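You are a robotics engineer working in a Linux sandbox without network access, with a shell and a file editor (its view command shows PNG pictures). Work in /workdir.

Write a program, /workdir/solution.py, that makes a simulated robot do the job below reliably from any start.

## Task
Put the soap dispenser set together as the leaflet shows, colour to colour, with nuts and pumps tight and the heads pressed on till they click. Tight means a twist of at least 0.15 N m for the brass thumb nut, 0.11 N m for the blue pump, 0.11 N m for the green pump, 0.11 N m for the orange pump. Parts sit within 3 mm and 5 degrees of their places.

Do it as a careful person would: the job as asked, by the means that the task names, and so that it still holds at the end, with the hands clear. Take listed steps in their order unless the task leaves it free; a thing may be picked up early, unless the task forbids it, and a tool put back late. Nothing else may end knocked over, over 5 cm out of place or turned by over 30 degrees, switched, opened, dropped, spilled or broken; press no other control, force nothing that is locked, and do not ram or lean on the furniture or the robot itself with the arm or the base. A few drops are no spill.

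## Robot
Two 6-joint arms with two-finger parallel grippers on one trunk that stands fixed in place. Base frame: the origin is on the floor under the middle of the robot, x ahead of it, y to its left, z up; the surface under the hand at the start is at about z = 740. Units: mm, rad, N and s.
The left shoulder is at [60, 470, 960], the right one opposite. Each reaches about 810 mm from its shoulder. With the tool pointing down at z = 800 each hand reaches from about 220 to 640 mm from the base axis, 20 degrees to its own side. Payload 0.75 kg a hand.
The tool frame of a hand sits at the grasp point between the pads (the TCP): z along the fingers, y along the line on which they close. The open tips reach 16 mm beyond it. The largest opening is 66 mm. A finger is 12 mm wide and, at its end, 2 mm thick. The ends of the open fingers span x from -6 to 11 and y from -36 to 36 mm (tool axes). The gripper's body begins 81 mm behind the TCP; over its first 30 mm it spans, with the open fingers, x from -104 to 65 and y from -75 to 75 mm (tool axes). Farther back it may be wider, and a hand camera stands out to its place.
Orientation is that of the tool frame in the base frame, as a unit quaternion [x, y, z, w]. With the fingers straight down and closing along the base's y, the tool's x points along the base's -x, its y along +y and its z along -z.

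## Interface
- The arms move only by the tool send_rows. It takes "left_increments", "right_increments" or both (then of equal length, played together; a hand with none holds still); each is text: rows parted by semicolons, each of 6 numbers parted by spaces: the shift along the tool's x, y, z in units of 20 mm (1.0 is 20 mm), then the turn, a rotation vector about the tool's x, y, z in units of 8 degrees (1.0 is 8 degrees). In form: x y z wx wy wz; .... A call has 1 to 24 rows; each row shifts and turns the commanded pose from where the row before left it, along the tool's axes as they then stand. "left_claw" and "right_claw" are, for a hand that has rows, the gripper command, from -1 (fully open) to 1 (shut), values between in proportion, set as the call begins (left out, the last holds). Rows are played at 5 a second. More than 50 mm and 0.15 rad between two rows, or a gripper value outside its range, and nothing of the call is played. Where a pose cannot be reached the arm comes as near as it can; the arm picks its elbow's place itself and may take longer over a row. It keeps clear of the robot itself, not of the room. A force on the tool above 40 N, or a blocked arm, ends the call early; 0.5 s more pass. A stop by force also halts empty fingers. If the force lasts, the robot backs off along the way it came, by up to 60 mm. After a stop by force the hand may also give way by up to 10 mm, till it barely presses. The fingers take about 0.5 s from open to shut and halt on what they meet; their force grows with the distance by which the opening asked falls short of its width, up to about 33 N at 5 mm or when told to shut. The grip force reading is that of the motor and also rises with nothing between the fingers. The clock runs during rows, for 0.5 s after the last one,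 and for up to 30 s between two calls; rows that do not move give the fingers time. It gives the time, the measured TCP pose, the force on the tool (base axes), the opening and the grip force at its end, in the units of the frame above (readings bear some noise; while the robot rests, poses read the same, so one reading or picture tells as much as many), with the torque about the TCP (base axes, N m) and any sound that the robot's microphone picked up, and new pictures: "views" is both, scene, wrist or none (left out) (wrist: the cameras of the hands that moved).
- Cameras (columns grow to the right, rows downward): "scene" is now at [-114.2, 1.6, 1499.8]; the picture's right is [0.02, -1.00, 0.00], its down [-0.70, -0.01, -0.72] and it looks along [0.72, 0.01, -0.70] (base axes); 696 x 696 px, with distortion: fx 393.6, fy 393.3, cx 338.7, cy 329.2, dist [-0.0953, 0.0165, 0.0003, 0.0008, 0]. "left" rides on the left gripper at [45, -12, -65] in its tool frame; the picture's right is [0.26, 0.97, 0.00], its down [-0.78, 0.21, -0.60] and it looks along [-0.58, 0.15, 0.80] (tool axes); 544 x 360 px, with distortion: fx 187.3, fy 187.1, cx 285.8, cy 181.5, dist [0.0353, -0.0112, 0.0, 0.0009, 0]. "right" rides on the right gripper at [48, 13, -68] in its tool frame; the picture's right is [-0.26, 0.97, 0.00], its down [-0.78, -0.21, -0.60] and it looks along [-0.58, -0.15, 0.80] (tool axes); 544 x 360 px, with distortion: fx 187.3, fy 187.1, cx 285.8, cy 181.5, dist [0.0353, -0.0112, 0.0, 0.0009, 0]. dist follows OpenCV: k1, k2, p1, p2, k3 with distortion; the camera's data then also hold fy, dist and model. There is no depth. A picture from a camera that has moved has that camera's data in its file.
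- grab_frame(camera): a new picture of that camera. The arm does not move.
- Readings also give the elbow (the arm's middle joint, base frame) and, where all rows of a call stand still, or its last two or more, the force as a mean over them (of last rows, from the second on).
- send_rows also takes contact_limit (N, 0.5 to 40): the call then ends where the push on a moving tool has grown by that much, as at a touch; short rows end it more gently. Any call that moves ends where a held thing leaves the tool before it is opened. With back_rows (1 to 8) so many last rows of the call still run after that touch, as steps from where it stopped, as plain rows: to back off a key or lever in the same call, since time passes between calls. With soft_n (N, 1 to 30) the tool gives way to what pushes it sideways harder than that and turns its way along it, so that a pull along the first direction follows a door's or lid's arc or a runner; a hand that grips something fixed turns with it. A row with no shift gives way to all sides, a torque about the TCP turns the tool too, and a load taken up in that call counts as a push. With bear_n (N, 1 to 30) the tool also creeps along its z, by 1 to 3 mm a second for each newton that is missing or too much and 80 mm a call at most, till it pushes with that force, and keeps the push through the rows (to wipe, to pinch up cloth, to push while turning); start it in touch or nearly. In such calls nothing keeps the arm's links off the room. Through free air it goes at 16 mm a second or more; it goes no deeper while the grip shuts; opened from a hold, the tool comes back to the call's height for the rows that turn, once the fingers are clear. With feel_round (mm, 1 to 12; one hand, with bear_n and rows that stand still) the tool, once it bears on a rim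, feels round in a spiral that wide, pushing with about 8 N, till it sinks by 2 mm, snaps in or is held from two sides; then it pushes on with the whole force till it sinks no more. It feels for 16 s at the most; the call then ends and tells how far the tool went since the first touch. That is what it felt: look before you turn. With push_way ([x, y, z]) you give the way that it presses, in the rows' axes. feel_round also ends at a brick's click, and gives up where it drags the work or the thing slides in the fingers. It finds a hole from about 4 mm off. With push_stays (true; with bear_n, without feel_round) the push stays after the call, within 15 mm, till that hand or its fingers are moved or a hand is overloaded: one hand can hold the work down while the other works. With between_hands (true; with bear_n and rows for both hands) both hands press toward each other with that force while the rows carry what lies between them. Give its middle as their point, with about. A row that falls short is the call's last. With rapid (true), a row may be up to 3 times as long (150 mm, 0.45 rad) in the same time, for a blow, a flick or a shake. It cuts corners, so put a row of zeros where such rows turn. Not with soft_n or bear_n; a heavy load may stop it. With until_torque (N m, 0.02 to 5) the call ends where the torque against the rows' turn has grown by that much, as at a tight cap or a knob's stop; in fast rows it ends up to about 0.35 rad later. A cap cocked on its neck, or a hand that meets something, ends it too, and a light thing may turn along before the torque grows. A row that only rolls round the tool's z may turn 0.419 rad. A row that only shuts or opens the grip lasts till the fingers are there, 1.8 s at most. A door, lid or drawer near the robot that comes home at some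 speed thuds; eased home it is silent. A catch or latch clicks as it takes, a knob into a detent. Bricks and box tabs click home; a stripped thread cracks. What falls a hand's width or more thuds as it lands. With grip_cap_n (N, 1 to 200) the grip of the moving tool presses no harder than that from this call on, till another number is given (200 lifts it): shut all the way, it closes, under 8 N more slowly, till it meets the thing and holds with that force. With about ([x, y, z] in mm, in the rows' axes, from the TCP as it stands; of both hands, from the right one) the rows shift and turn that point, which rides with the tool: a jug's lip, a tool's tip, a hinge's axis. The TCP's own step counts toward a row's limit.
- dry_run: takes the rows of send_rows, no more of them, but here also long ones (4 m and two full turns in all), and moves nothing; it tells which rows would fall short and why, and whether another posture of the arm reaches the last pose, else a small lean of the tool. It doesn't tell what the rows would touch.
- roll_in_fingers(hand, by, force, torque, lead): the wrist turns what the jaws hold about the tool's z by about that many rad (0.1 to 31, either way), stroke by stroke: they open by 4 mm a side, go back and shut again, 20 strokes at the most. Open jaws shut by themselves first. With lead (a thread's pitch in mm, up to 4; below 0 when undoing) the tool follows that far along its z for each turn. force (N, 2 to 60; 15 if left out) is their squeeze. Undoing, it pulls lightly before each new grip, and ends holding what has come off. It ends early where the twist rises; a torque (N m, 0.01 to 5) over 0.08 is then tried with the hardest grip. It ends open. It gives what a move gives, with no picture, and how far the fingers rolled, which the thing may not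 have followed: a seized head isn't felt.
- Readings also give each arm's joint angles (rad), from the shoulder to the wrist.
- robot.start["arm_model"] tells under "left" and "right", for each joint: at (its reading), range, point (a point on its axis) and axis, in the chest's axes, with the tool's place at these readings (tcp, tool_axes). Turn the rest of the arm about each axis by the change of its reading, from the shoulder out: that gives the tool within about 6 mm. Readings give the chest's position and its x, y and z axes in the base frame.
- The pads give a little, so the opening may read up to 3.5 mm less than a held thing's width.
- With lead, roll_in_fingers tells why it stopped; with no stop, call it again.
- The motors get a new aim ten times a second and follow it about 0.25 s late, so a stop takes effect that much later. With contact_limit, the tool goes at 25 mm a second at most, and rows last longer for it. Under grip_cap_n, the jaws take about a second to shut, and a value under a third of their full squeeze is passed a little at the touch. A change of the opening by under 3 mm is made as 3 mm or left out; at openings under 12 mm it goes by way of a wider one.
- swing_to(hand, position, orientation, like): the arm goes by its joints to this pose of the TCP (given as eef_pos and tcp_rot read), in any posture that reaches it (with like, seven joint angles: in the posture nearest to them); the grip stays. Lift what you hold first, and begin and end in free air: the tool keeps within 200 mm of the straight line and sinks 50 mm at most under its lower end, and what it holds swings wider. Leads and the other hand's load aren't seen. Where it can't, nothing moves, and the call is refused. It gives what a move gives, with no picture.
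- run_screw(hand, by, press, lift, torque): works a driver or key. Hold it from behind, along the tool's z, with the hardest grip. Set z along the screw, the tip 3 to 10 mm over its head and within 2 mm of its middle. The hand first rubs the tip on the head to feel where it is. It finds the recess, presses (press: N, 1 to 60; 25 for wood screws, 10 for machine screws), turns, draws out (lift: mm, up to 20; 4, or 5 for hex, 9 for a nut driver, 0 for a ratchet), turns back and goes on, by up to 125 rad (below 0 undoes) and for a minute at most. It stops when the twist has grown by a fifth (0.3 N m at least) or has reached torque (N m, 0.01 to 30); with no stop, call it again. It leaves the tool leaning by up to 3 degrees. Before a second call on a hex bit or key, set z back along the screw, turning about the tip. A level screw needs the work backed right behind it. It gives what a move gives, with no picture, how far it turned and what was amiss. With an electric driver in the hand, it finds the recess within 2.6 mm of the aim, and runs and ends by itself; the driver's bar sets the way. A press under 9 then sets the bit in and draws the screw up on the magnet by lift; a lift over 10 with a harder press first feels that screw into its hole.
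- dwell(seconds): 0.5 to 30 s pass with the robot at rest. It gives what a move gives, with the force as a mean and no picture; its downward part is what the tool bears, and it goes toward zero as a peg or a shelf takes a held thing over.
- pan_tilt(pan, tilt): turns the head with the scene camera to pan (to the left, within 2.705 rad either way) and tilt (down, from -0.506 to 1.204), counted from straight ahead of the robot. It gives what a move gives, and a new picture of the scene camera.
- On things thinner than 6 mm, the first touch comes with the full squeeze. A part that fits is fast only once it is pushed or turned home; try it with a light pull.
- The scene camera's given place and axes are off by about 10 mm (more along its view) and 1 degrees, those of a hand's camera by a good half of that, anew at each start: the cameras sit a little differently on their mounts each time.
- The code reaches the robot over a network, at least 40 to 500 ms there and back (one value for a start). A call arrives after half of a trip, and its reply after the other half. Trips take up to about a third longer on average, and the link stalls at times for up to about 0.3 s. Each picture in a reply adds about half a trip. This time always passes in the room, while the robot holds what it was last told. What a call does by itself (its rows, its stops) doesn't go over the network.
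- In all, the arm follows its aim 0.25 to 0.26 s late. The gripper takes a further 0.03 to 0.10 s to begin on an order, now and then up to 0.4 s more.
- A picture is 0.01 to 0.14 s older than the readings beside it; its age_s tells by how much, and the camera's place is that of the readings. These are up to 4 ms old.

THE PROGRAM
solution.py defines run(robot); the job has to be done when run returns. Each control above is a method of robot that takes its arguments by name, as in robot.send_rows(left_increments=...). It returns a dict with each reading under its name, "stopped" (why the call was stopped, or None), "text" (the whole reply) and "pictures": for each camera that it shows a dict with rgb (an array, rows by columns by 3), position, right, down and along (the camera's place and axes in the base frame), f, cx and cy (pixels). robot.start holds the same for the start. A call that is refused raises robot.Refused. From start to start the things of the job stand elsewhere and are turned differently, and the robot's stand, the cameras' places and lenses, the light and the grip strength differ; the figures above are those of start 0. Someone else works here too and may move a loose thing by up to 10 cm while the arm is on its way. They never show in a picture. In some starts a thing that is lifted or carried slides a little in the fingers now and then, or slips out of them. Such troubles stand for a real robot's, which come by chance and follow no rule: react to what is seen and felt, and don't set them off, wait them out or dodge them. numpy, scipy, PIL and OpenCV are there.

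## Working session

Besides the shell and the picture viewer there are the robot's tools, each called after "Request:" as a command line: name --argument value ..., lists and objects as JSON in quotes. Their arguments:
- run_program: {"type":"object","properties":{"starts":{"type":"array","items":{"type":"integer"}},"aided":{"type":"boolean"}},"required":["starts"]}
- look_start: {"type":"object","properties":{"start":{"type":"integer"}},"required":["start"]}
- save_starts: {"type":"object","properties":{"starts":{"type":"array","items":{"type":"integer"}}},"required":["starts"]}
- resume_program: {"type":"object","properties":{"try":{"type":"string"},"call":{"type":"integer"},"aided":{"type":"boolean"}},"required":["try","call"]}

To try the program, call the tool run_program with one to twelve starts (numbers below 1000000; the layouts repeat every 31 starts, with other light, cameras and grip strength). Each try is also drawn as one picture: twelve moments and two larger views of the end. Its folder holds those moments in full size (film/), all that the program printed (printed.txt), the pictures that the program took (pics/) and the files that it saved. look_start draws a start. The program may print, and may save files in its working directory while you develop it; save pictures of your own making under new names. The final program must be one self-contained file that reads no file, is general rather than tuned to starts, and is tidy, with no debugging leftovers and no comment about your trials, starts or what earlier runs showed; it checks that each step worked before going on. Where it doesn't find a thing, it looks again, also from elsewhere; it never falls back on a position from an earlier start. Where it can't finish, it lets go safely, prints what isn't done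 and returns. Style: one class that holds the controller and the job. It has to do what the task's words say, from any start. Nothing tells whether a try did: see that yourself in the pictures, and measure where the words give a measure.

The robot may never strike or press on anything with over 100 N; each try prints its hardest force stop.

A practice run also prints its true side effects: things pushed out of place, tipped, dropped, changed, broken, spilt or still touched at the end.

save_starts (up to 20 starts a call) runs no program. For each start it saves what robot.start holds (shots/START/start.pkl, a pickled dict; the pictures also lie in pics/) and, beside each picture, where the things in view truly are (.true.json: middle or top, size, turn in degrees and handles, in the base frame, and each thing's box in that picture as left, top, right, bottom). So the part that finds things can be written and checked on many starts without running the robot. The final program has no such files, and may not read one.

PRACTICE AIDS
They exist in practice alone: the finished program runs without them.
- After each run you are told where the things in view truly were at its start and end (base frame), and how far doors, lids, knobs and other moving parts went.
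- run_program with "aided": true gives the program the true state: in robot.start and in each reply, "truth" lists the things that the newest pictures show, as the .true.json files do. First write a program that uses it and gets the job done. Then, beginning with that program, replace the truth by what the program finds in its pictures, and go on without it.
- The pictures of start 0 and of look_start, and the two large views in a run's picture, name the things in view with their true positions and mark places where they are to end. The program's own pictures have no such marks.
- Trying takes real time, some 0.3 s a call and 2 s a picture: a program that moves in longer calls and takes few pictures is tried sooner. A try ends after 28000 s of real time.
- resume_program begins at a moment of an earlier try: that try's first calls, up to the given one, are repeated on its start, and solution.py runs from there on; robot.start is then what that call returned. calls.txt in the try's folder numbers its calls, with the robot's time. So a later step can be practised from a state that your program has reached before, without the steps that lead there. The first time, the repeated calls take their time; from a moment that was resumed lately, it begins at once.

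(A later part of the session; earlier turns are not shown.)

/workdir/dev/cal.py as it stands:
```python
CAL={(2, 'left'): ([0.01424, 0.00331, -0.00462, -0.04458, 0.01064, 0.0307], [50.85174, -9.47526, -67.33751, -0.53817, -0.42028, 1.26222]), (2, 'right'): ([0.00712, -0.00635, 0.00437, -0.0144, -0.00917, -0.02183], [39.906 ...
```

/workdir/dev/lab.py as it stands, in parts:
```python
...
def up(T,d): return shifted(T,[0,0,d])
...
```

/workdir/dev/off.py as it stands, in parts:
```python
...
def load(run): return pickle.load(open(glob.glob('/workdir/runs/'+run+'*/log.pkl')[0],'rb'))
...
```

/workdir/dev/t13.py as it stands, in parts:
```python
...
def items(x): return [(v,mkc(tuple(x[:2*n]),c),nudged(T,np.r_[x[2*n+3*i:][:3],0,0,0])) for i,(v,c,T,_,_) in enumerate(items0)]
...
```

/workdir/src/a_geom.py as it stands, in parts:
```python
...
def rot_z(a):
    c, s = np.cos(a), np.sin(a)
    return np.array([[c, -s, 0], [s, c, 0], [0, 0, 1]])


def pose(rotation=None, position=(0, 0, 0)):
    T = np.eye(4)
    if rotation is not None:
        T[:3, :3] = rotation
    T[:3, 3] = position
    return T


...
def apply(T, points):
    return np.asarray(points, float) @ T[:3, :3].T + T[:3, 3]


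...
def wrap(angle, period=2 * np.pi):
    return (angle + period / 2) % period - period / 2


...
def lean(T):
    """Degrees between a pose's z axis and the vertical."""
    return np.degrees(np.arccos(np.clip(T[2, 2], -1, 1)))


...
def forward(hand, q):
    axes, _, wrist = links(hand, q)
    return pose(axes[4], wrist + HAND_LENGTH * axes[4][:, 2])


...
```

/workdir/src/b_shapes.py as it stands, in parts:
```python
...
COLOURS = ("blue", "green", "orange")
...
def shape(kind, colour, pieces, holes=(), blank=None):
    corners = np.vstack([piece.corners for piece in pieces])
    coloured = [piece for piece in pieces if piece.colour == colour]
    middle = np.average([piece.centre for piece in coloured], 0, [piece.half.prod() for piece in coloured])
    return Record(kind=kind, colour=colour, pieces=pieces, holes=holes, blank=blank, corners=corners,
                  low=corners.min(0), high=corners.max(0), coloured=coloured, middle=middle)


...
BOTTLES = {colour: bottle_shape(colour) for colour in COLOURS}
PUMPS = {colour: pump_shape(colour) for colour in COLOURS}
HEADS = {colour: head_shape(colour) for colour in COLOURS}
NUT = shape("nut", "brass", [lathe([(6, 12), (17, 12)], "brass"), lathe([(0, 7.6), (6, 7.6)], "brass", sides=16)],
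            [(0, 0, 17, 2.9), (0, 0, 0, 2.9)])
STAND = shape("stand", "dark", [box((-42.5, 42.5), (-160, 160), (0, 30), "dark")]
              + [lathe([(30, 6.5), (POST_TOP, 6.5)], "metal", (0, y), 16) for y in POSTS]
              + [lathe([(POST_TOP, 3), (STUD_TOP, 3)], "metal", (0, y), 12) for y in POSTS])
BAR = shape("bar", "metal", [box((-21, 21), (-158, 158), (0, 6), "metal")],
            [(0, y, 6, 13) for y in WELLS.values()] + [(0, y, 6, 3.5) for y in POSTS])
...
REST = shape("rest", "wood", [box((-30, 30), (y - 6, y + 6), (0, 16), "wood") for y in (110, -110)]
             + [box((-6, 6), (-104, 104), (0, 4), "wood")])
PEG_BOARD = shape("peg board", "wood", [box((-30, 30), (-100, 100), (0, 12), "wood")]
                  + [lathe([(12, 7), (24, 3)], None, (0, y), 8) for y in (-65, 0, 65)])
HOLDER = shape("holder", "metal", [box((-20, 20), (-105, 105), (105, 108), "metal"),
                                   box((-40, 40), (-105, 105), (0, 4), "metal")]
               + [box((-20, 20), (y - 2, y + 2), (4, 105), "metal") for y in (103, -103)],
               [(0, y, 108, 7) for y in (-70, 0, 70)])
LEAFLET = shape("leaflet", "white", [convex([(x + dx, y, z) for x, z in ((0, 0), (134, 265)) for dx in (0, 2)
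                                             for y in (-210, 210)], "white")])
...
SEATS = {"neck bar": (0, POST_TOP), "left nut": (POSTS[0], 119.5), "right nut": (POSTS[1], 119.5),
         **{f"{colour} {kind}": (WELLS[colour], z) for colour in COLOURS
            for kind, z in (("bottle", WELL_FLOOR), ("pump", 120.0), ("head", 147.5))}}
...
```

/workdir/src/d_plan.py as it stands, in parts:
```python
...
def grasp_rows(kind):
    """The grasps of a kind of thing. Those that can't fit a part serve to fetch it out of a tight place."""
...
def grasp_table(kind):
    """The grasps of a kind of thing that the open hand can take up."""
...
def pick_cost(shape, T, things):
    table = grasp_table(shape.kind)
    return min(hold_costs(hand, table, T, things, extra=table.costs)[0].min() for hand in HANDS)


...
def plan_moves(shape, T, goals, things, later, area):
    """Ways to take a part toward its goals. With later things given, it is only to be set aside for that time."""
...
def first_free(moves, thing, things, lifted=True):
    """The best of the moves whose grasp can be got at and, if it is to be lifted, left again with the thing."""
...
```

```bash
cd /workdir && cat src/e_motion.py src/f_survey.py
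```

```text
# --------------------------------------------------------------- the program

STIFFNESS = np.array([72.0, 230, 260, 80, 90, 10.4])
SAG = np.array([0, 3.0, 2.15, 8, 8, 0]) / 1000
FRICTION = np.array([2.3, 3.8, 3.3, 3, 3.3, 2.6]) / 1000
FRICTION_UNDER_LOAD = 0.0015
ROW_UNITS = np.r_[[20.0] * 3, [np.radians(8)] * 3]
Setback = RuntimeError


class Assembler:
    """Holds the controller, what is known of the table, and the job."""

    def __init__(self, robot):
        self.robot = robot
        self.reading = robot.start
        self.arms = {}
        for hand in HANDS:
            q = self.read_joints(hand)
            self.arms[hand] = Record(offset=np.zeros(6), mount=MOUNTS[hand], aim=q - SAG * gravity_torque(hand, q),
                                     goal=q, drag=np.zeros(6), push=np.zeros(6),
                                     held=None, grip=None, sight=None)
        self.things = {}
        self.floor = TABLE + 125

    # ---- moving the arms

    def read_joints(self, hand):
        """The motors' angles, refined by the finer reading of the tool's place."""
        q = np.delete(np.array(self.reading[hand + "_joint angles"], float), 2)
        place = forward(hand, q)[:3, 3]
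        J = jacobian(hand, q, place)[:3]
        return q + J.T @ np.linalg.solve(J @ J.T + 2e4 * np.eye(3), self.reading[hand + "_eef_pos"] - place)

    def joints(self, hand):
        return self.read_joints(hand) + self.arms[hand].offset

    def tool(self, hand):
        return forward(hand, self.joints(hand))

    def target(self, hand):
        return forward(hand, self.arms[hand].goal)

    def gap(self, hand):
        return float(self.reading[hand + "_finger_gap"])

    def note(self, reply):
        if "time" in reply:
            self.reading = reply
        return reply

    def command_for(self, hand, q):
        """The motors' aim that brings the soft joints to q, against weight, friction and the wanted push."""
        arm = self.arms[hand]
        torque = jacobian(hand, q, apply(forward(hand, q), PAD)).T @ (arm.push * [0.001, 0.001, 0.001, 1, 1, 1])
        load = gravity_torque(hand, q)
        friction = FRICTION + FRICTION_UNDER_LOAD * np.abs(load - torque)
        return q - arm.offset - SAG * load + arm.drag * friction + torque / STIFFNESS

    def send(self, hand, aims, **options):
        """Plays a list of the motors' aims; a call that is cut short is a setback."""
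        arm = self.arms[hand]
        poses = [forward(hand, aim) for aim in [arm.aim] + aims]
        rows = []
        for before, after in zip(poses, poses[1:]):
            step = to_vector(inverse(before) @ after)
            parts = int(max(np.linalg.norm(step[:3]) / 48, np.linalg.norm(step[3:]) / 0.145)) + 1
            marks = [between(before, after, k / parts) for k in range(parts + 1)]
            rows += [to_vector(inverse(a) @ b) / ROW_UNITS for a, b in zip(marks, marks[1:])]
        arm.aim = aims[-1]
        for first in range(0, len(rows), 24):
            text = "; ".join(" ".join(f"{value:.5f}" for value in row) for row in rows[first:first + 24])
            reply = self.note(self.robot.send_rows(**{hand + "_increments": text}, **options))
            if reply["stopped"] or "out of reach" in reply["text"]:
                arm.aim, arm.goal = self.read_joints(hand), self.joints(hand)
                arm.drag, arm.push = np.zeros(6), np.zeros(6)
                raise Setback(f"the {hand} arm stopped: {reply['stopped'] or 'out of reach'}")
        return reply

    def play(self, hand, path, push=None, **options):
        """Moves through joint angles; a push (N and N m, base axes) is given for each of them or for the last."""
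        arm = self.arms[hand]
        pushes = arm.push if push is None else np.array(push, float)
        if pushes.ndim == 1:
            pushes = np.linspace(arm.push, pushes, len(path) + 1)[1:]
        aims = []
        for q, arm.push in zip(path, pushes):
            arm.drag = np.clip(arm.drag + (q - arm.goal) / 0.0012, -1, 1)
            arm.goal = q
            aims.append(self.command_for(hand, q))
        return self.send(hand, aims, **options)

    def follow(self, hand, poses, **options):
        path = joint_path(hand, poses, self.arms[hand].goal)
        if path is None:
            raise Setback(f"the {hand} arm can't follow its way")
        return self.play(hand, path, **options)

    def slide(self, hand, T, step=20.0, **options):
        """Moves the tool along a straight line."""
        return self.follow(hand, straight(self.target(hand), T, step), **options)

    def settle(self, hand, tolerance=1.0, tries=5):
        """Corrects what the soft joints fell short, by their readings."""
        arm = self.arms[hand]
        extra = np.zeros(6)
        for _ in range(tries):
            miss = apply(self.target(hand), PAD) - apply(self.tool(hand), PAD)
            if np.linalg.norm(miss * [1, 1, 0.6]) < tolerance:
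                break
            short = arm.goal - self.joints(hand)
            extra = (extra + 0.5 * np.clip(short, -0.008, 0.008)) * (arm.drag * np.sign(short) > 0.9)
            arm.drag = np.clip(short / 0.002, -1, 1)
            self.send(hand, [self.command_for(hand, arm.goal) + extra])

    def swing(self, hand, q):
        """Goes by the joints; this also sets the commanded pose anew."""
        arm = self.arms[hand]
        arm.drag = np.clip((q - self.joints(hand)) / 0.002, -1, 1)
        aim = self.command_for(hand, q)
        T = forward(hand, aim)
        try:
            reply = self.note(self.robot.swing_to(hand=hand, position=T[:3, 3].tolist(), like=np.insert(aim, 2, 0).tolist(),
                                                  orientation=Rotation.from_matrix(T[:3, :3]).as_quat().tolist()))
        except self.robot.Refused as refusal:
            raise Setback(f"the {hand} arm can't swing: {refusal}") from None
        arm.aim, arm.goal = aim, q
        if reply["stopped"]:
            arm.aim, arm.goal = self.read_joints(hand), self.joints(hand)
            raise Setback(f"the {hand} arm stopped: {reply['stopped']}")

    def set_gap(self, hand, gap, rows=2, **options):
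        claw = float(np.clip(1 - 2 * gap / OPEN, -1, 1))
        return self.send(hand, [self.arms[hand].aim] * rows, **{hand + "_claw": claw}, **options)

    def look(self, hand):
        """A new view of a hand's camera, with the fingers blanked out."""
        arm = self.arms[hand]
        view = new_view(self.send(hand, [arm.aim], views="wrist")["pictures"][hand], arm.mount)
        paint(view.hidden, view, finger_ends(self.gap(hand)).pieces + finger_roots(self.gap(hand)), np.eye(4))
        view.hidden = cv2.dilate(view.hidden, np.ones((7, 7), np.uint8))
        view.hand, view.joints = hand, self.read_joints(hand)
        view.T = camera_pose(view, arm.offset, arm.mount)
        if self.gap(hand) > OPEN - 3:
            arm.sight = Record(K=view.K, lens=view.lens, hidden=view.hidden)
        return view


    def obstacles(self, *left_out):
        """What stands on the table, but for what a hand holds and the names that are left out."""
        held = [arm.held for arm in self.arms.values()]
        return [thing for name, thing in self.things.items() if name not in held and name not in left_out]

    def balls(self, hand):
        """The hand with what it holds."""
        arm = self.arms[hand]
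        balls = hand_balls(round(self.gap(hand)))
        return np.vstack([balls, carried(self.things[arm.held].shape, arm.grip)]) if arm.held else balls

    def travel(self, hand, q):
        """Swings to joint angles by a way that is free."""
        way = route(hand, self.arms[hand].goal, q, self.balls(hand), self.obstacles(), self.floor)
        if way is None:
            raise Setback(f"the {hand} arm has no free way")
        for stop in way:
            start = self.arms[hand].goal
            for piece in np.linspace(start, stop, int(np.abs((stop - start) * SWEEP).max()) + 2)[1:]:
                self.swing(hand, piece)

    def park(self, hand):
        if np.abs(self.arms[hand].goal - PARKED).max() > 0.05:
            self.travel(hand, PARKED)

    # ---- finding the stand, calibrating and surveying

    def find_stand(self):
        """Finds the stand roughly with the head's camera."""
        for pan, tilt in ((0, 0.85), (0.3, 0.75), (-0.3, 0.75)):
            picture = self.note(self.robot.pan_tilt(pan=pan, tilt=tilt))["pictures"]["scene"]
            axes = np.array([picture[name] for name in ("right", "down", "along")]).T
            view = new_view(picture, pose(axes, picture["position"]), near=False)
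            fit = find_plate([view], STAND, TABLE, *WORKSPACE)
            if fit.share > 0.4:
                self.things["stand"] = Record(shape=STAND, T=fit.T)
                self.things["leaflet"] = Record(shape=LEAFLET, T=find_leaflet([view], fit.T))
                return
        raise Setback("the stand is not to be seen")

    def view_stand(self, hand, count=10):
        """Views of the stand from postures that differ as much as they can, each with the stand's edges in it."""
        stand = self.things["stand"].T
        target = apply(stand, (0, -40 * MIRROR[hand], 30))
        poses = aimed_at(target, 215, range(-180, 180, 20), (5, 20, 35, 50), range(-180, 180, 45))
        q, cost = rate(hand, poses, hand_balls(OPEN), self.obstacles(), self.floor, least=25)
        q, poses = q[cost < 3], poses[cost < 3]
        marks = np.c_[q * [5, 3, 3, 0.8, 1.5, 0.7], 3 * poses[:, :2, 2]]
        chosen = [np.argmax(np.linalg.norm(marks - marks.mean(0), axis=1))]
        while len(chosen) < count:
            chosen.append(np.argmax(np.linalg.norm(marks[:, None] - marks[chosen], axis=2).min(1)))
        views = []
        for view in self.tour(hand, q[chosen]):
            rough = max((fit_shape([view], STAND, lambda x: nudged(T, x), (12, 12, 12, 0.05, 0.05, 0.05), (9, 6, 4, 3, 2))
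                         for T in plate_guesses([view], STAND, TABLE, stand[:2, 3], (70, 70))), key=lambda fit: fit.share)
            view.match = match_edges(view, STAND, rough.T, 2) if rough.share > 0.35 else None
            views.append(view)
        return views

    def tour(self, hand, stops):
        """Views from postures, the nearest one next; those that can't be got at are left out."""
        stops = list(stops)
        while stops:
            q = stops.pop(np.argmin([np.abs((q - self.arms[hand].goal) * SWEEP).sum() for q in stops]))
            try:
                self.travel(hand, q)
            except Setback:
                continue
            yield self.look(hand)

    def calibrate(self, views):
        """Fits both arms' joint offsets and camera mounts, and the stand's pose, to views of the stand."""
        first = self.things["stand"].T
        fingers = {hand: match_fingers([view for view in views if view.hand == hand], MOUNTS[hand]) for hand in HANDS}

        def unpack(x):
            return ({hand: (x[at:at + 6], nudged(MOUNTS[hand], x[at + 6:at + 12])) for hand, at in zip(HANDS, (3, 15))},
                    nudged(first, np.r_[x[:2], 0, 0, 0, x[2]]))

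        def gaps(x):
            arms, stand = unpack(x)
            return np.concatenate([edge_gaps(view.match, inverse(camera_pose(view, *arms[view.hand])) @ stand)
                                   for view in views if view.match]
                                  + [edge_gaps(fingers[hand], inverse(arms[hand][1])) for hand in HANDS])

        spread = np.r_[25, 25, 0.03, np.tile([0.015, 0.01, 0.01, 0.025, 0.025, 0.025, 5, 5, 5, 0.008, 0.008, 0.008], 2)]
        x = zero = np.zeros(len(spread))
        for tolerance, reach in ((30, 0), (8, 0), (3, 4), (1.5, 2), (1.0, 2), (0.8, 0)):
            x, _ = robust_fit(gaps, x, zero, spread, tolerance)
            arms, stand = unpack(x)
            for view in views if reach else ():
                view.T = camera_pose(view, *arms[view.hand])
                view.match = match_edges(view, STAND, stand, reach)
        for hand, arm in self.arms.items():
            arm.goal = arm.goal - arm.offset + arms[hand][0]
            arm.offset, arm.mount = arms[hand]
        leaflet = self.things["leaflet"]
        self.things["stand"].T, leaflet.T = stand, stand @ inverse(first) @ leaflet.T
        return min(fit_level([view for view in views if view.hand == hand], STAND, stand, reaches=(2,)).share
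                   for hand in HANDS)

    def view_table(self, hand, cells, count, distances=(190, 230)):
        """Views that between them show points on the table from near by, from above and more than once."""
        sight = self.arms[hand].sight
        poses = []
        for spot in cells[np.linspace(0, len(cells) - 1, min(len(cells), 14)).astype(int)]:
            toward = np.degrees(np.arctan2(*(spot - SHOULDER[hand])[1::-1]))
            poses += [aimed_at(spot, distance, toward + np.array([0, 30, -30]), range(0, 61, 15),
                               (0, 60, -60, 120, -120, 160, -160)) for distance in distances]
        poses = np.vstack(poses)
        q, cost = rate(hand, poses, hand_balls(OPEN), self.obstacles(), self.floor, least=25)
        able = np.argsort(cost)[:min(np.isfinite(cost).sum(), 700)]
        quality = np.zeros((len(able), len(cells)))
        tall = [thing for thing in self.obstacles() if thing.shape.high[2] > 100]
        for row, T in zip(quality, poses[able]):
            sight.T = T @ self.arms[hand].mount
            rays = sight.T[:3, 3] - cells
            distance = np.linalg.norm(rays, axis=1)
            shown = in_sight(sight, project(sight, cells), 20) & (rays @ sight.T[:3, 2] < 0)
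            shown[shown] = unobstructed(sight, cells[shown], tall, 8)
            row[:] = shown * np.clip(2 - distance / 280, 0, 1) * np.minimum(1.2 * rays[:, 2] / distance, 1)
        need, stops = np.ones(len(cells)), []
        for _ in range(min(count, len(able))):
            best = np.argmax(quality @ need / (1 + 0.04 * cost[able]))
            stops.append(q[able[best]])
            need *= 1 - 0.65 * quality[best]
            quality[np.linalg.norm(poses[able, :3, 3] - poses[able[best], :3, 3], axis=1) < 30] *= 0.5
        return list(self.tour(hand, stops))

    def survey(self):
        """Calibrates the arms and finds all things on the table."""
        for hand in HANDS:
            self.set_gap(hand, OPEN)
            self.park(hand)
        self.find_stand()
        views = []
        for hand in HANDS:
            views += self.view_stand(hand)
            self.park(hand)
        print("share", self.calibrate(views))
        cells = level_grid(*WORKSPACE, TABLE + 12, 40).reshape(-1, 3)
        for hand in HANDS:
            views += self.view_table(hand, cells[MIRROR[hand] * cells[:, 1] < 30], 11)
            self.park(hand)
        return views
```

```bash
cd /workdir && cat dev/off.py dev/t15.py dev/top.py dev/lab.py dev/e23.py dev/t12.py
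```

```text
import pickle,sys,glob,time,json
for f in sorted(glob.glob('/workdir/src/[a-y]_*.py')): pass
exec(''.join(open(f).read() for f in sorted(glob.glob('/workdir/src/[a-y]_*.py')))+open('/workdir/dev/cal.py').read()+open('/workdir/dev/lab.py').read())
np.set_printoptions(suppress=True,linewidth=190,precision=2)
def load(run): return pickle.load(open(glob.glob('/workdir/runs/'+run+'*/log.pkl')[0],'rb'))
def thaw(V):
    for v in V: v.rgb=v.rgb.astype('float32'); v.layers={}
    return V
def truth(start): return json.load(open(glob.glob('/workdir/shots/%d/pics/*scene.true.json'%start)[0]))['things']
def image(v): return (255*(v.rgb[...,::-1].clip(0,255)/255)**.8).astype('uint8')
def overlay(v,items,scale=1.25,tag=''):
    im=cv2.resize(image(v),None,fx=scale,fy=scale,interpolation=cv2.INTER_CUBIC)
    for s,T in items:
        try: P,px,n,c=outline(v,s,T,spacing=3)
        except ValueError: continue
        for p in ((px+.5)*scale-.5).round().astype(int): cv2.circle(im,tuple(map(int,p)),0,(255,0,255),-1)
    cv2.putText(im,tag,(5,14),0,.5,(0,0,255)); return im
def draw(v,s,T,scale=3,pad=15,size=None,tag=''):
    P,px,n,c=outline(v,s,T,spacing=2); im=image(v)
    if not len(px): return np.zeros((10,10,3),'uint8')
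    a=np.maximum(px.min(0)-pad,0).astype(int); b=(px.max(0)+pad).astype(int); im=im[a[1]:b[1],a[0]:b[0]]
    if size: scale=size/max(im.shape[:2])
    im=cv2.resize(im,None,fx=scale,fy=scale,interpolation=cv2.INTER_CUBIC)
    for p in ((px-a+.5)*scale-.5).round().astype(int): cv2.circle(im,tuple(map(int,p)),0,(255,0,255),-1)
    cv2.putText(im,tag,(3,12),0,.4,(0,0,255)); return im
def grid(ims,n,out='/workdir/v/m.png'):
    ims=list(ims); h=max(i.shape[0] for i in ims); w=max(i.shape[1] for i in ims)
    ims=[np.pad(i,((0,h-i.shape[0]),(0,w-i.shape[1]),(0,0))) for i in ims]; ims+=[ims[0]*0]*(-len(ims)%n)
    cv2.imwrite(out,np.vstack([np.hstack(ims[i:i+n]) for i in range(0,len(ims),n)]))
exec(open('/workdir/dev/off.py').read())
def getworld(st):
    Wd=pickle.load(open('/workdir/worlds/%d.pkl'%st,'rb')); th={}
    sh={'stand':STAND,'leaflet':LEAFLET,'neck bar':BAR,'peg board':PEG_BOARD,'pump holder':HOLDER}
    for n,T in Wd.items():
        c=n.split()[0]
        if n in sh: th[n]=Record(shape=sh[n],T=T)
        elif 'nut' in n: th[n]=Record(shape=NUT,T=T)
        elif 'bottle' in n: th[c+' bottle']=Record(shape=BOTTLES[c],T=T)
        elif 'head' in n: th[c+' head']=Record(shape=HEADS[c],T=T)
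        else: th[n]=Record(shape=PUMPS[c],T=T)
    a,b=sorted([th.pop('nut1'),th.pop('nut2')],key=lambda t:-t.T[1,3]); th['left nut'],th['right nut']=a,b
    th['rest']=Record(shape=REST,T=up(th['neck bar'].T,-16)); return th
def goals(th,n):
    T=th['stand'].T@pose(None,(0,*SEATS[n]))
    return [(abs(wrap(a,360))/120,T@pose(rot_z(np.radians(180+a)))) for a in range(0,360,30)] if 'head' in n else [(0,T)]
def desc(m,T):
    if m is None: return 'NONE'
    tool=forward(m.hand,m.q); return '%s%s %.0f w%d t%d'%(m.hand[0],'+' if m.stops else '',m.cost,m.width,180-lean(tool))
def one(st):
    th=getworld(st); out=[]; t0=time.time()
    for n in [c+' bottle' for c in COLOURS[::-1]]+['neck bar','left nut','right nut']+[c+' '+k for k in('pump','head') for c in COLOURS]:
        t=th[n]; others=[o for k,o in th.items() if k!=n]; G=goals(th,n)
        m=first_free(plan_moves(t.shape,t.T,G,others),t.shape,t.T,others)
        s='%s%s:%s'%(n[0],n.split()[1][:2],desc(m,t.T))
        if m and m.stops: s+='>%.0f'%min(c for c,_ in m.stops)
        out.append(s); t.T=G[0][1]
    print(st,' | '.join(out),'t%d'%(time.time()-t0),flush=True)
if __name__=='__main__':
    for k in ('bottle','bar','nut','pump','head'): t=grasp_table(k); print(k,t.poses.shape,len(grasp_rows(k)),{w:int((t.widths==w).sum()) for w in set(t.widths)})
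    from multiprocessing import Pool
    with Pool(2) as p: p.map(one,[int(a) for a in sys.argv[1:]],1)
def topview(th,scale=0.55,tag='',marks=()):
    W,H=int(1400*scale),int(680*scale); im=np.full((H,W,3),235,'uint8')
    P=lambda p:np.c_[(700-p[:,1])*scale,(840-p[:,0])*scale]
    col={'blue':(220,90,20),'green':(30,160,30),'orange':(0,110,255),'brass':(0,170,200),'wood':(110,160,200),'metal':(150,150,150),'dark':(60,60,60),'white':(255,255,255),None:(90,90,90)}
    ps=[(apply(t.T,p.corners),p.colour) for t in th.values() for p in t.shape.pieces]
    for c,k in sorted(ps,key=lambda e:e[0][:,2].max()):
        h=cv2.convexHull((P(c)*16).astype(np.int32))
        if c[:,2].min()>835 and np.ptp(c[:,:2],axis=0).max()>150: cv2.polylines(im,[h],True,(0,0,0),1,cv2.LINE_AA,4)
        else: cv2.fillConvexPoly(im,h,col[k],cv2.LINE_AA,4); cv2.polylines(im,[h],True,(90,90,90),1,cv2.LINE_AA,4) if k=='white' else 0
    for n in marks: cv2.circle(im,tuple(P(apply(th[n].T,th[n].shape.middle)[None])[0].astype(int).tolist()),int(30*scale),(255,0,255),1,cv2.LINE_AA)
    cv2.putText(im,tag,(W-40,45),0,.6,(0,0,255),2); cv2.rectangle(im,(0,0),(W-1,H-1),(0,0,0)); return im

import pickle, time
np.set_printoptions(suppress=True,linewidth=200,precision=1)
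class Lab(Assembler):
    """experiment helper: fixed calibration, truth, logging"""
    def __init__(s,robot,start):
        super().__init__(robot); s.log=[]
        for h in HANDS:
            a=s.arms[h]; a.offset=np.array(CAL[start,h][0]); a.mount=to_pose(CAL[start,h][1]); a.goal=s.joints(h)
    def say(s,h,tag):
        r=s.reading; G=s.target(h); T=s.tool(h); tq=np.array(r[h+'_ft_torque'])
        extra=[l for l in r['text'].split('\n') if not l.startswith(('left_','right_','chest','head pan','time','left joints','right joints'))]
        print('%5.1f'%r['time'],h[0],tag,apply(T,PAD),'e',apply(T,PAD)-apply(G,PAD),np.degrees(Rotation.from_matrix(T[:3,:3]@G[:3,:3].T).as_rotvec()),'F',np.array(r[h+'_wrist_force']),'Tz %.2f'%tq[2],'gap',r[h+'_finger_gap'],r[h+'_finger_force'],r['stopped'] or '',*extra)
    def go(s,h,T):
        q=postures(h,T[None])[0]; d=np.nan_to_num(np.abs(q-s.arms[h].goal).sum(1)+5*(q[:,4]<0),nan=99)
        if d.min()>98: raise RuntimeError('no ik %s'%T[:3,3])
        s.swing(h,q[d.argmin()])
    def shot(s,h,tag,show=()):
        r=s.robot.grab_frame(camera=h); p=r['pictures'][h]
        if h in HANDS: p['T']=s.tool(h)@s.arms[h].mount
        s.log.append(dict(tag=tag,pictures={h:p},truth=r.get('truth'),gap={k:s.gap(k) for k in HANDS},mount={k:s.arms[k].mount for k in HANDS},tool={k:s.tool(k) for k in HANDS}))
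        for t in r.get('truth') or []:
            if any(n in t['name'] for n in show): print('      ',t['name'],t['centre'],t['yaw'],t['tilt'],{k:v for k,v in t.items() if k not in('name','centre','yaw','tilt','size','foot_top_z','box')} or '')
        return r.get('truth')
    def save(s): pickle.dump(s.log,open('log.pkl','wb'))
def at(p,az,tilt,roll=0):
    R=tool_axes(*np.radians([az,tilt,roll])); return pose(R,np.array(p,float)-R@PAD)
def azof(h,p): return np.degrees(np.arctan2(p[1]-SHOULDER[h][1],p[0]-60))
def up(T,d): return shifted(T,[0,0,d])
L,R='left','right'
def from_truth(t):
    n=t['name']; c=np.array(t['centre'],float); yaw=np.radians(t['yaw']); tilt=np.radians(t['tilt']); col=n.split()[0]
    flat=lambda sh,z:Record(shape=sh,T=pose(rot_z(yaw+np.pi/2),[c[0],c[1],c[2]-z]))
    if n=='dispenser stand': return flat(STAND,63)
    if n=='neck bar': return flat(BAR,3)
    if n=='bar rest': return flat(REST,8)
    if n=='peg board': return flat(PEG_BOARD,12)
    if n=='pump holder': return flat(HOLDER,54)
    if 'bottle' in n: return flat(BOTTLES[col],60)
    if 'nut' in n: return flat(NUT,8.5)
    if 'head' in n:
        Rm=rot_z(yaw-np.pi/2)@rot_x(tilt); return Record(shape=HEADS[col],T=pose(Rm,c-Rm@[11.5,0,11.5]))
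    if 'pump' in n:
        Rm=rot_z(yaw)@rot_y(-tilt); return Record(shape=PUMPS[col],T=pose(Rm,c+30*Rm[:,2]))
def world(truth): return {t['name']+(str(i) if 'nut' in t['name'] else ''):from_truth(t) for i,t in enumerate(truth) if from_truth(t)}
def run(robot):
    x=Assembler(robot); V=[]; t0=time.time()
    try:
        V=x.survey(); print(x.things['stand'].T[:3,3],np.degrees(heading(x.things['stand'].T)),x.things['leaflet'].T[:3,3],time.time()-t0)
    finally:
        for v in V: v.layers={}; v.rgb=v.rgb.clip(0,255).round().astype('uint8'); v.match=None
        pickle.dump((V,{k:t.T for k,t in x.things.items()},x.arms),open('log.pkl','wb'))
exec(open('/workdir/dev/off.py').read())
import os
def one(run):
    ims=[]; out=[]
    st=int(run.split('start')[1])%31
    V,Th,arms=pickle.load(open('/workdir/runs/'+run+'/log.pkl','rb')); thaw(V); W=world(truth(st)); t0=time.time()
    things={'stand':Record(shape=STAND,T=Th['stand']),'leaflet':Record(shape=LEAFLET,T=Th['leaflet'])}; G=Th['stand']@inverse(W['dispenser stand'].T@pose(rot_z(round((heading(Th['stand'])-heading(W['dispenser stand'].T))/np.pi)*np.pi)))
    for n,s,z in (('neck bar',BAR,756),('peg board',PEG_BOARD,740),('pump holder',HOLDER,740)):
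        f=find_plate(V,s,z,*WORKSPACE,blockers=list(things.values())); things[n]=Record(shape=s,T=f.T)
        e=np.linalg.norm(f.T[:3,3]-(G@W[n].T)[:3,3]) if n in W else -1
        out.append('%s %.1f/%.2f'%(n[:3],e,f.share))
    for n,s in [(c+' dispenser bottle',BOTTLES[c]) for c in COLOURS]+[('nut1',NUT),('nut2',NUT)]+[(c+' pump',PUMPS[c]) for c in COLOURS]+[(c+' pump head',HEADS[c]) for c in COLOURS]:
        f=find_part(V,s,list(things.values()),*WORKSPACE)
        if f is None: out.append(n+' NONE'); continue
        things[n]=Record(shape=s,T=f.T); c=(s.low+s.high)/2
        w=min((w for w in W.values() if w.shape is s),key=lambda w:np.linalg.norm(w.T[:3,3]-f.T[:3,3]),default=Record(T=inverse(G)@f.T))
        e=np.linalg.norm(apply(f.T,c)-apply(G@w.T,c)); dl=lean(f.T)-lean(w.T); dy=np.degrees(wrap(heading(f.T)-heading(G@w.T),np.pi if s.kind=='bottle' else 2*np.pi)) if s.kind in('bottle','head') and lean(w.T)<5 else 0
        riv=[g for g in find_part.fits if np.linalg.norm(g.T[:3,3]-f.T[:3,3])>12 or np.arccos(min(1,g.T[:3,2]@f.T[:3,2]))>.4]
        bad=e>5 or abs(dl)>4 or abs(dy)>6
        out.append('%s%s%s %.1f/%.2f(%.2f)%s'%('*' if bad else '',s.colour[0],s.kind[0],e,f.score,riv[0].score if riv else 0,' l%d y%d'%(dl,dy) if bad else ''))
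        if bad or f.score<.35: ims+=[draw(v,s,f.T,size=190,tag='%d %s'%(st,n)) for v in views_of_spot(V,[(1-v.hidden,0) for v in V],apply(f.T,s.middle),list(things.values())[:-1])[0][:2]]
    os.makedirs('/workdir/worlds',exist_ok=True); pickle.dump({k:t.T for k,t in things.items()},open('/workdir/worlds/%d.pkl'%st,'wb'))
    print(st,' '.join(out),'t%d'%(time.time()-t0),flush=True); return ims
from multiprocessing import Pool
runs=[r for a in sys.argv[1:] for r in sorted(os.path.basename(p) for p in glob.glob('/workdir/runs/'+a))]
with Pool(2) as p: ims=sum(p.map(one,runs,1),[])
if ims: grid(ims[:48],8)
```

```bash
cd /workdir && cat > dev/w.py <<'EOF'
exec(open('/workdir/dev/off.py').read())
exec(open('/workdir/dev/top.py').read())
def getworld(st):
    Wd=pickle.load(open('/workdir/worlds/%d.pkl'%st,'rb')); th={}
    sh={'stand':STAND,'leaflet':LEAFLET,'neck bar':BAR,'peg board':PEG_BOARD,'pump holder':HOLDER}
    for n,T in Wd.items():
        c=n.split()[0]
        if n in sh: th[n]=Record(shape=sh[n],T=T)
        elif 'nut' in n: th[n]=Record(shape=NUT,T=T)
        elif 'bottle' in n: th[c+' bottle']=Record(shape=BOTTLES[c],T=T)
        elif 'head' in n: th[c+' head']=Record(shape=HEADS[c],T=T)
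        else: th[n]=Record(shape=PUMPS[c],T=T)
    a,b=sorted([th.pop('nut1'),th.pop('nut2')],key=lambda t:-t.T[1,3]); th['left nut'],th['right nut']=a,b
    th['rest']=Record(shape=REST,T=up(th['neck bar'].T,-16)); return th
def goals(th,n):
    T=th['stand'].T@pose(None,(0,*SEATS[n]))
    return [(abs(wrap(a,360))/120,T@pose(rot_z(np.radians(180+a)))) for a in range(0,360,30)] if 'head' in n else [(0,T)]
def desc(m):
    if m is None: return 'NONE'
    tool=forward(m.hand,m.q); return '%s%s %.0f w%d t%d'%(m.hand[0],'' if m.direct else '+',m.cost,m.width,180-lean(tool))
ORDER=[c+' bottle' for c in COLOURS[::-1]]+['neck bar','left nut','right nut']+[c+' '+k for k in('pump','head') for c in COLOURS]
def area_of(th): return ConvexHull([apply(t.T,t.shape.middle)[:2] for n,t in th.items() if n!='leaflet']).equations
EOF
cat > dev/t24.py <<'EOF'
exec(open('/workdir/dev/w.py').read())
def one(st):
    th=getworld(st); out=[]; t0=time.time(); area=area_of(th)
    # clear space
    later={k:Record(shape=t.shape,T=goals(th,k)[0][1]) if k in ORDER[:4] else t for k,t in th.items()}
    for n in ORDER[4:]+ORDER[:3]:
        t=th[n]; now=pick_cost(t.shape,t.T,[o for k,o in th.items() if k!=n])
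        lat=pick_cost(t.shape,t.T,[o for k,o in later.items() if k!=n]) if n in ORDER[4:] else now
        if lat>max(now+3,8) or not np.isfinite(lat): out.append('[%s %.0f>%.0f]'%(n,now,lat))
    out.append('t%d'%(time.time()-t0))
    for n in ORDER:
        t=th[n]; others=[o for k,o in th.items() if k!=n]; G=goals(th,n)
        m=first_free(plan_moves(t.shape,t.T,G,others,None,area),t,others)
        out.append('%s%s:%s'%(n[0],n.split()[1][:2],desc(m))); t.T=G[0][1]
    print(st,' | '.join(out),'t%d'%(time.time()-t0),flush=True)
if __name__=='__main__':
    t0=time.time()
    for k in ('bottle','bar','nut','pump','head','holder'): t=grasp_table(k); print(k,t.poses.shape,len(grasp_rows(k)),{int(w):int((t.widths==w).sum()) for w in set(t.widths)},'%.1f'%(time.time()-t0))
    from multiprocessing import Pool
    with Pool(2) as p: p.map(one,[int(a) for a in sys.argv[1:]],1)
EOF
OMP_NUM_THREADS=1 timeout 550 python dev/t24.py 2 3 5 6
```

```text
bottle (419, 2, 4, 4) 468 {22: 419} 0.2
bar (90, 2, 4, 4) 96 {42: 90} 0.2
nut (170, 36, 4, 4) 170 {24: 170} 0.3
pump (430, 36, 4, 4) 546 {8: 17, 12: 13, 4: 268, 30: 132} 0.4
head (2556, 1, 4, 4) 2682 {6: 32, 10: 162, 48: 144, 16: 130, 26: 2088} 1.3
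holder (72, 2, 4, 4) 88 {4: 72} 1.3
3 [right nut 2>inf] | t2 | obo:l 1 w22 t60 | gbo:l 1 w22 t30 | bbo:l 1 w22 t10 | nba:l 3 w42 t30 | lnu:l 3 w24 t29 | rnu:NONE | bpu:r+ 15 w4 t36 | gpu:l 3 w30 t16 | opu:r+ 12 w12 t37 | bhe:r 5 w26 t40 | ghe:r+ 9 w26 t0 | ohe:r 5 w26 t10 t16
2 [blue pump 7>inf] | t3 | obo:l 1 w22 t30 | gbo:l 1 w22 t19 | bbo:l 1 w22 t0 | nba:l 3 w42 t18 | lnu:l 3 w24 t0 | rnu:l 4 w24 t44 | bpu:NONE | gpu:r 2 w30 t34 | opu:r+ 11 w12 t15 | bhe:r 5 w26 t50 | ghe:r 7 w26 t39 | ohe:l 2 w26 t39 t20
6 t2 | obo:l 1 w22 t40 | gbo:l 1 w22 t29 | bbo:l 1 w22 t9 | nba:l 3 w42 t30 | lnu:l 3 w24 t29 | rnu:l 6 w24 t49 | bpu:r+ 15 w4 t36 | gpu:r 3 w30 t17 | opu:r 3 w30 t21 | bhe:r 4 w26 t50 | ghe:r 3 w26 t29 | ohe:r 2 w26 t39 t14
5 [green pump 6>10] | t2 | obo:l 1 w22 t40 | gbo:l 1 w22 t19 | bbo:l 1 w22 t0 | nba:l 3 w42 t15 | lnu:l 3 w24 t0 | rnu:l 4 w24 t45 | bpu:r+ 9 w30 t19 | gpu:r+ 19 w4 t26 | opu:r+ 9 w30 t25 | bhe:r 5 w26 t50 | ghe:r 3 w26 t40 | ohe:r 3 w26 t19 t20
```

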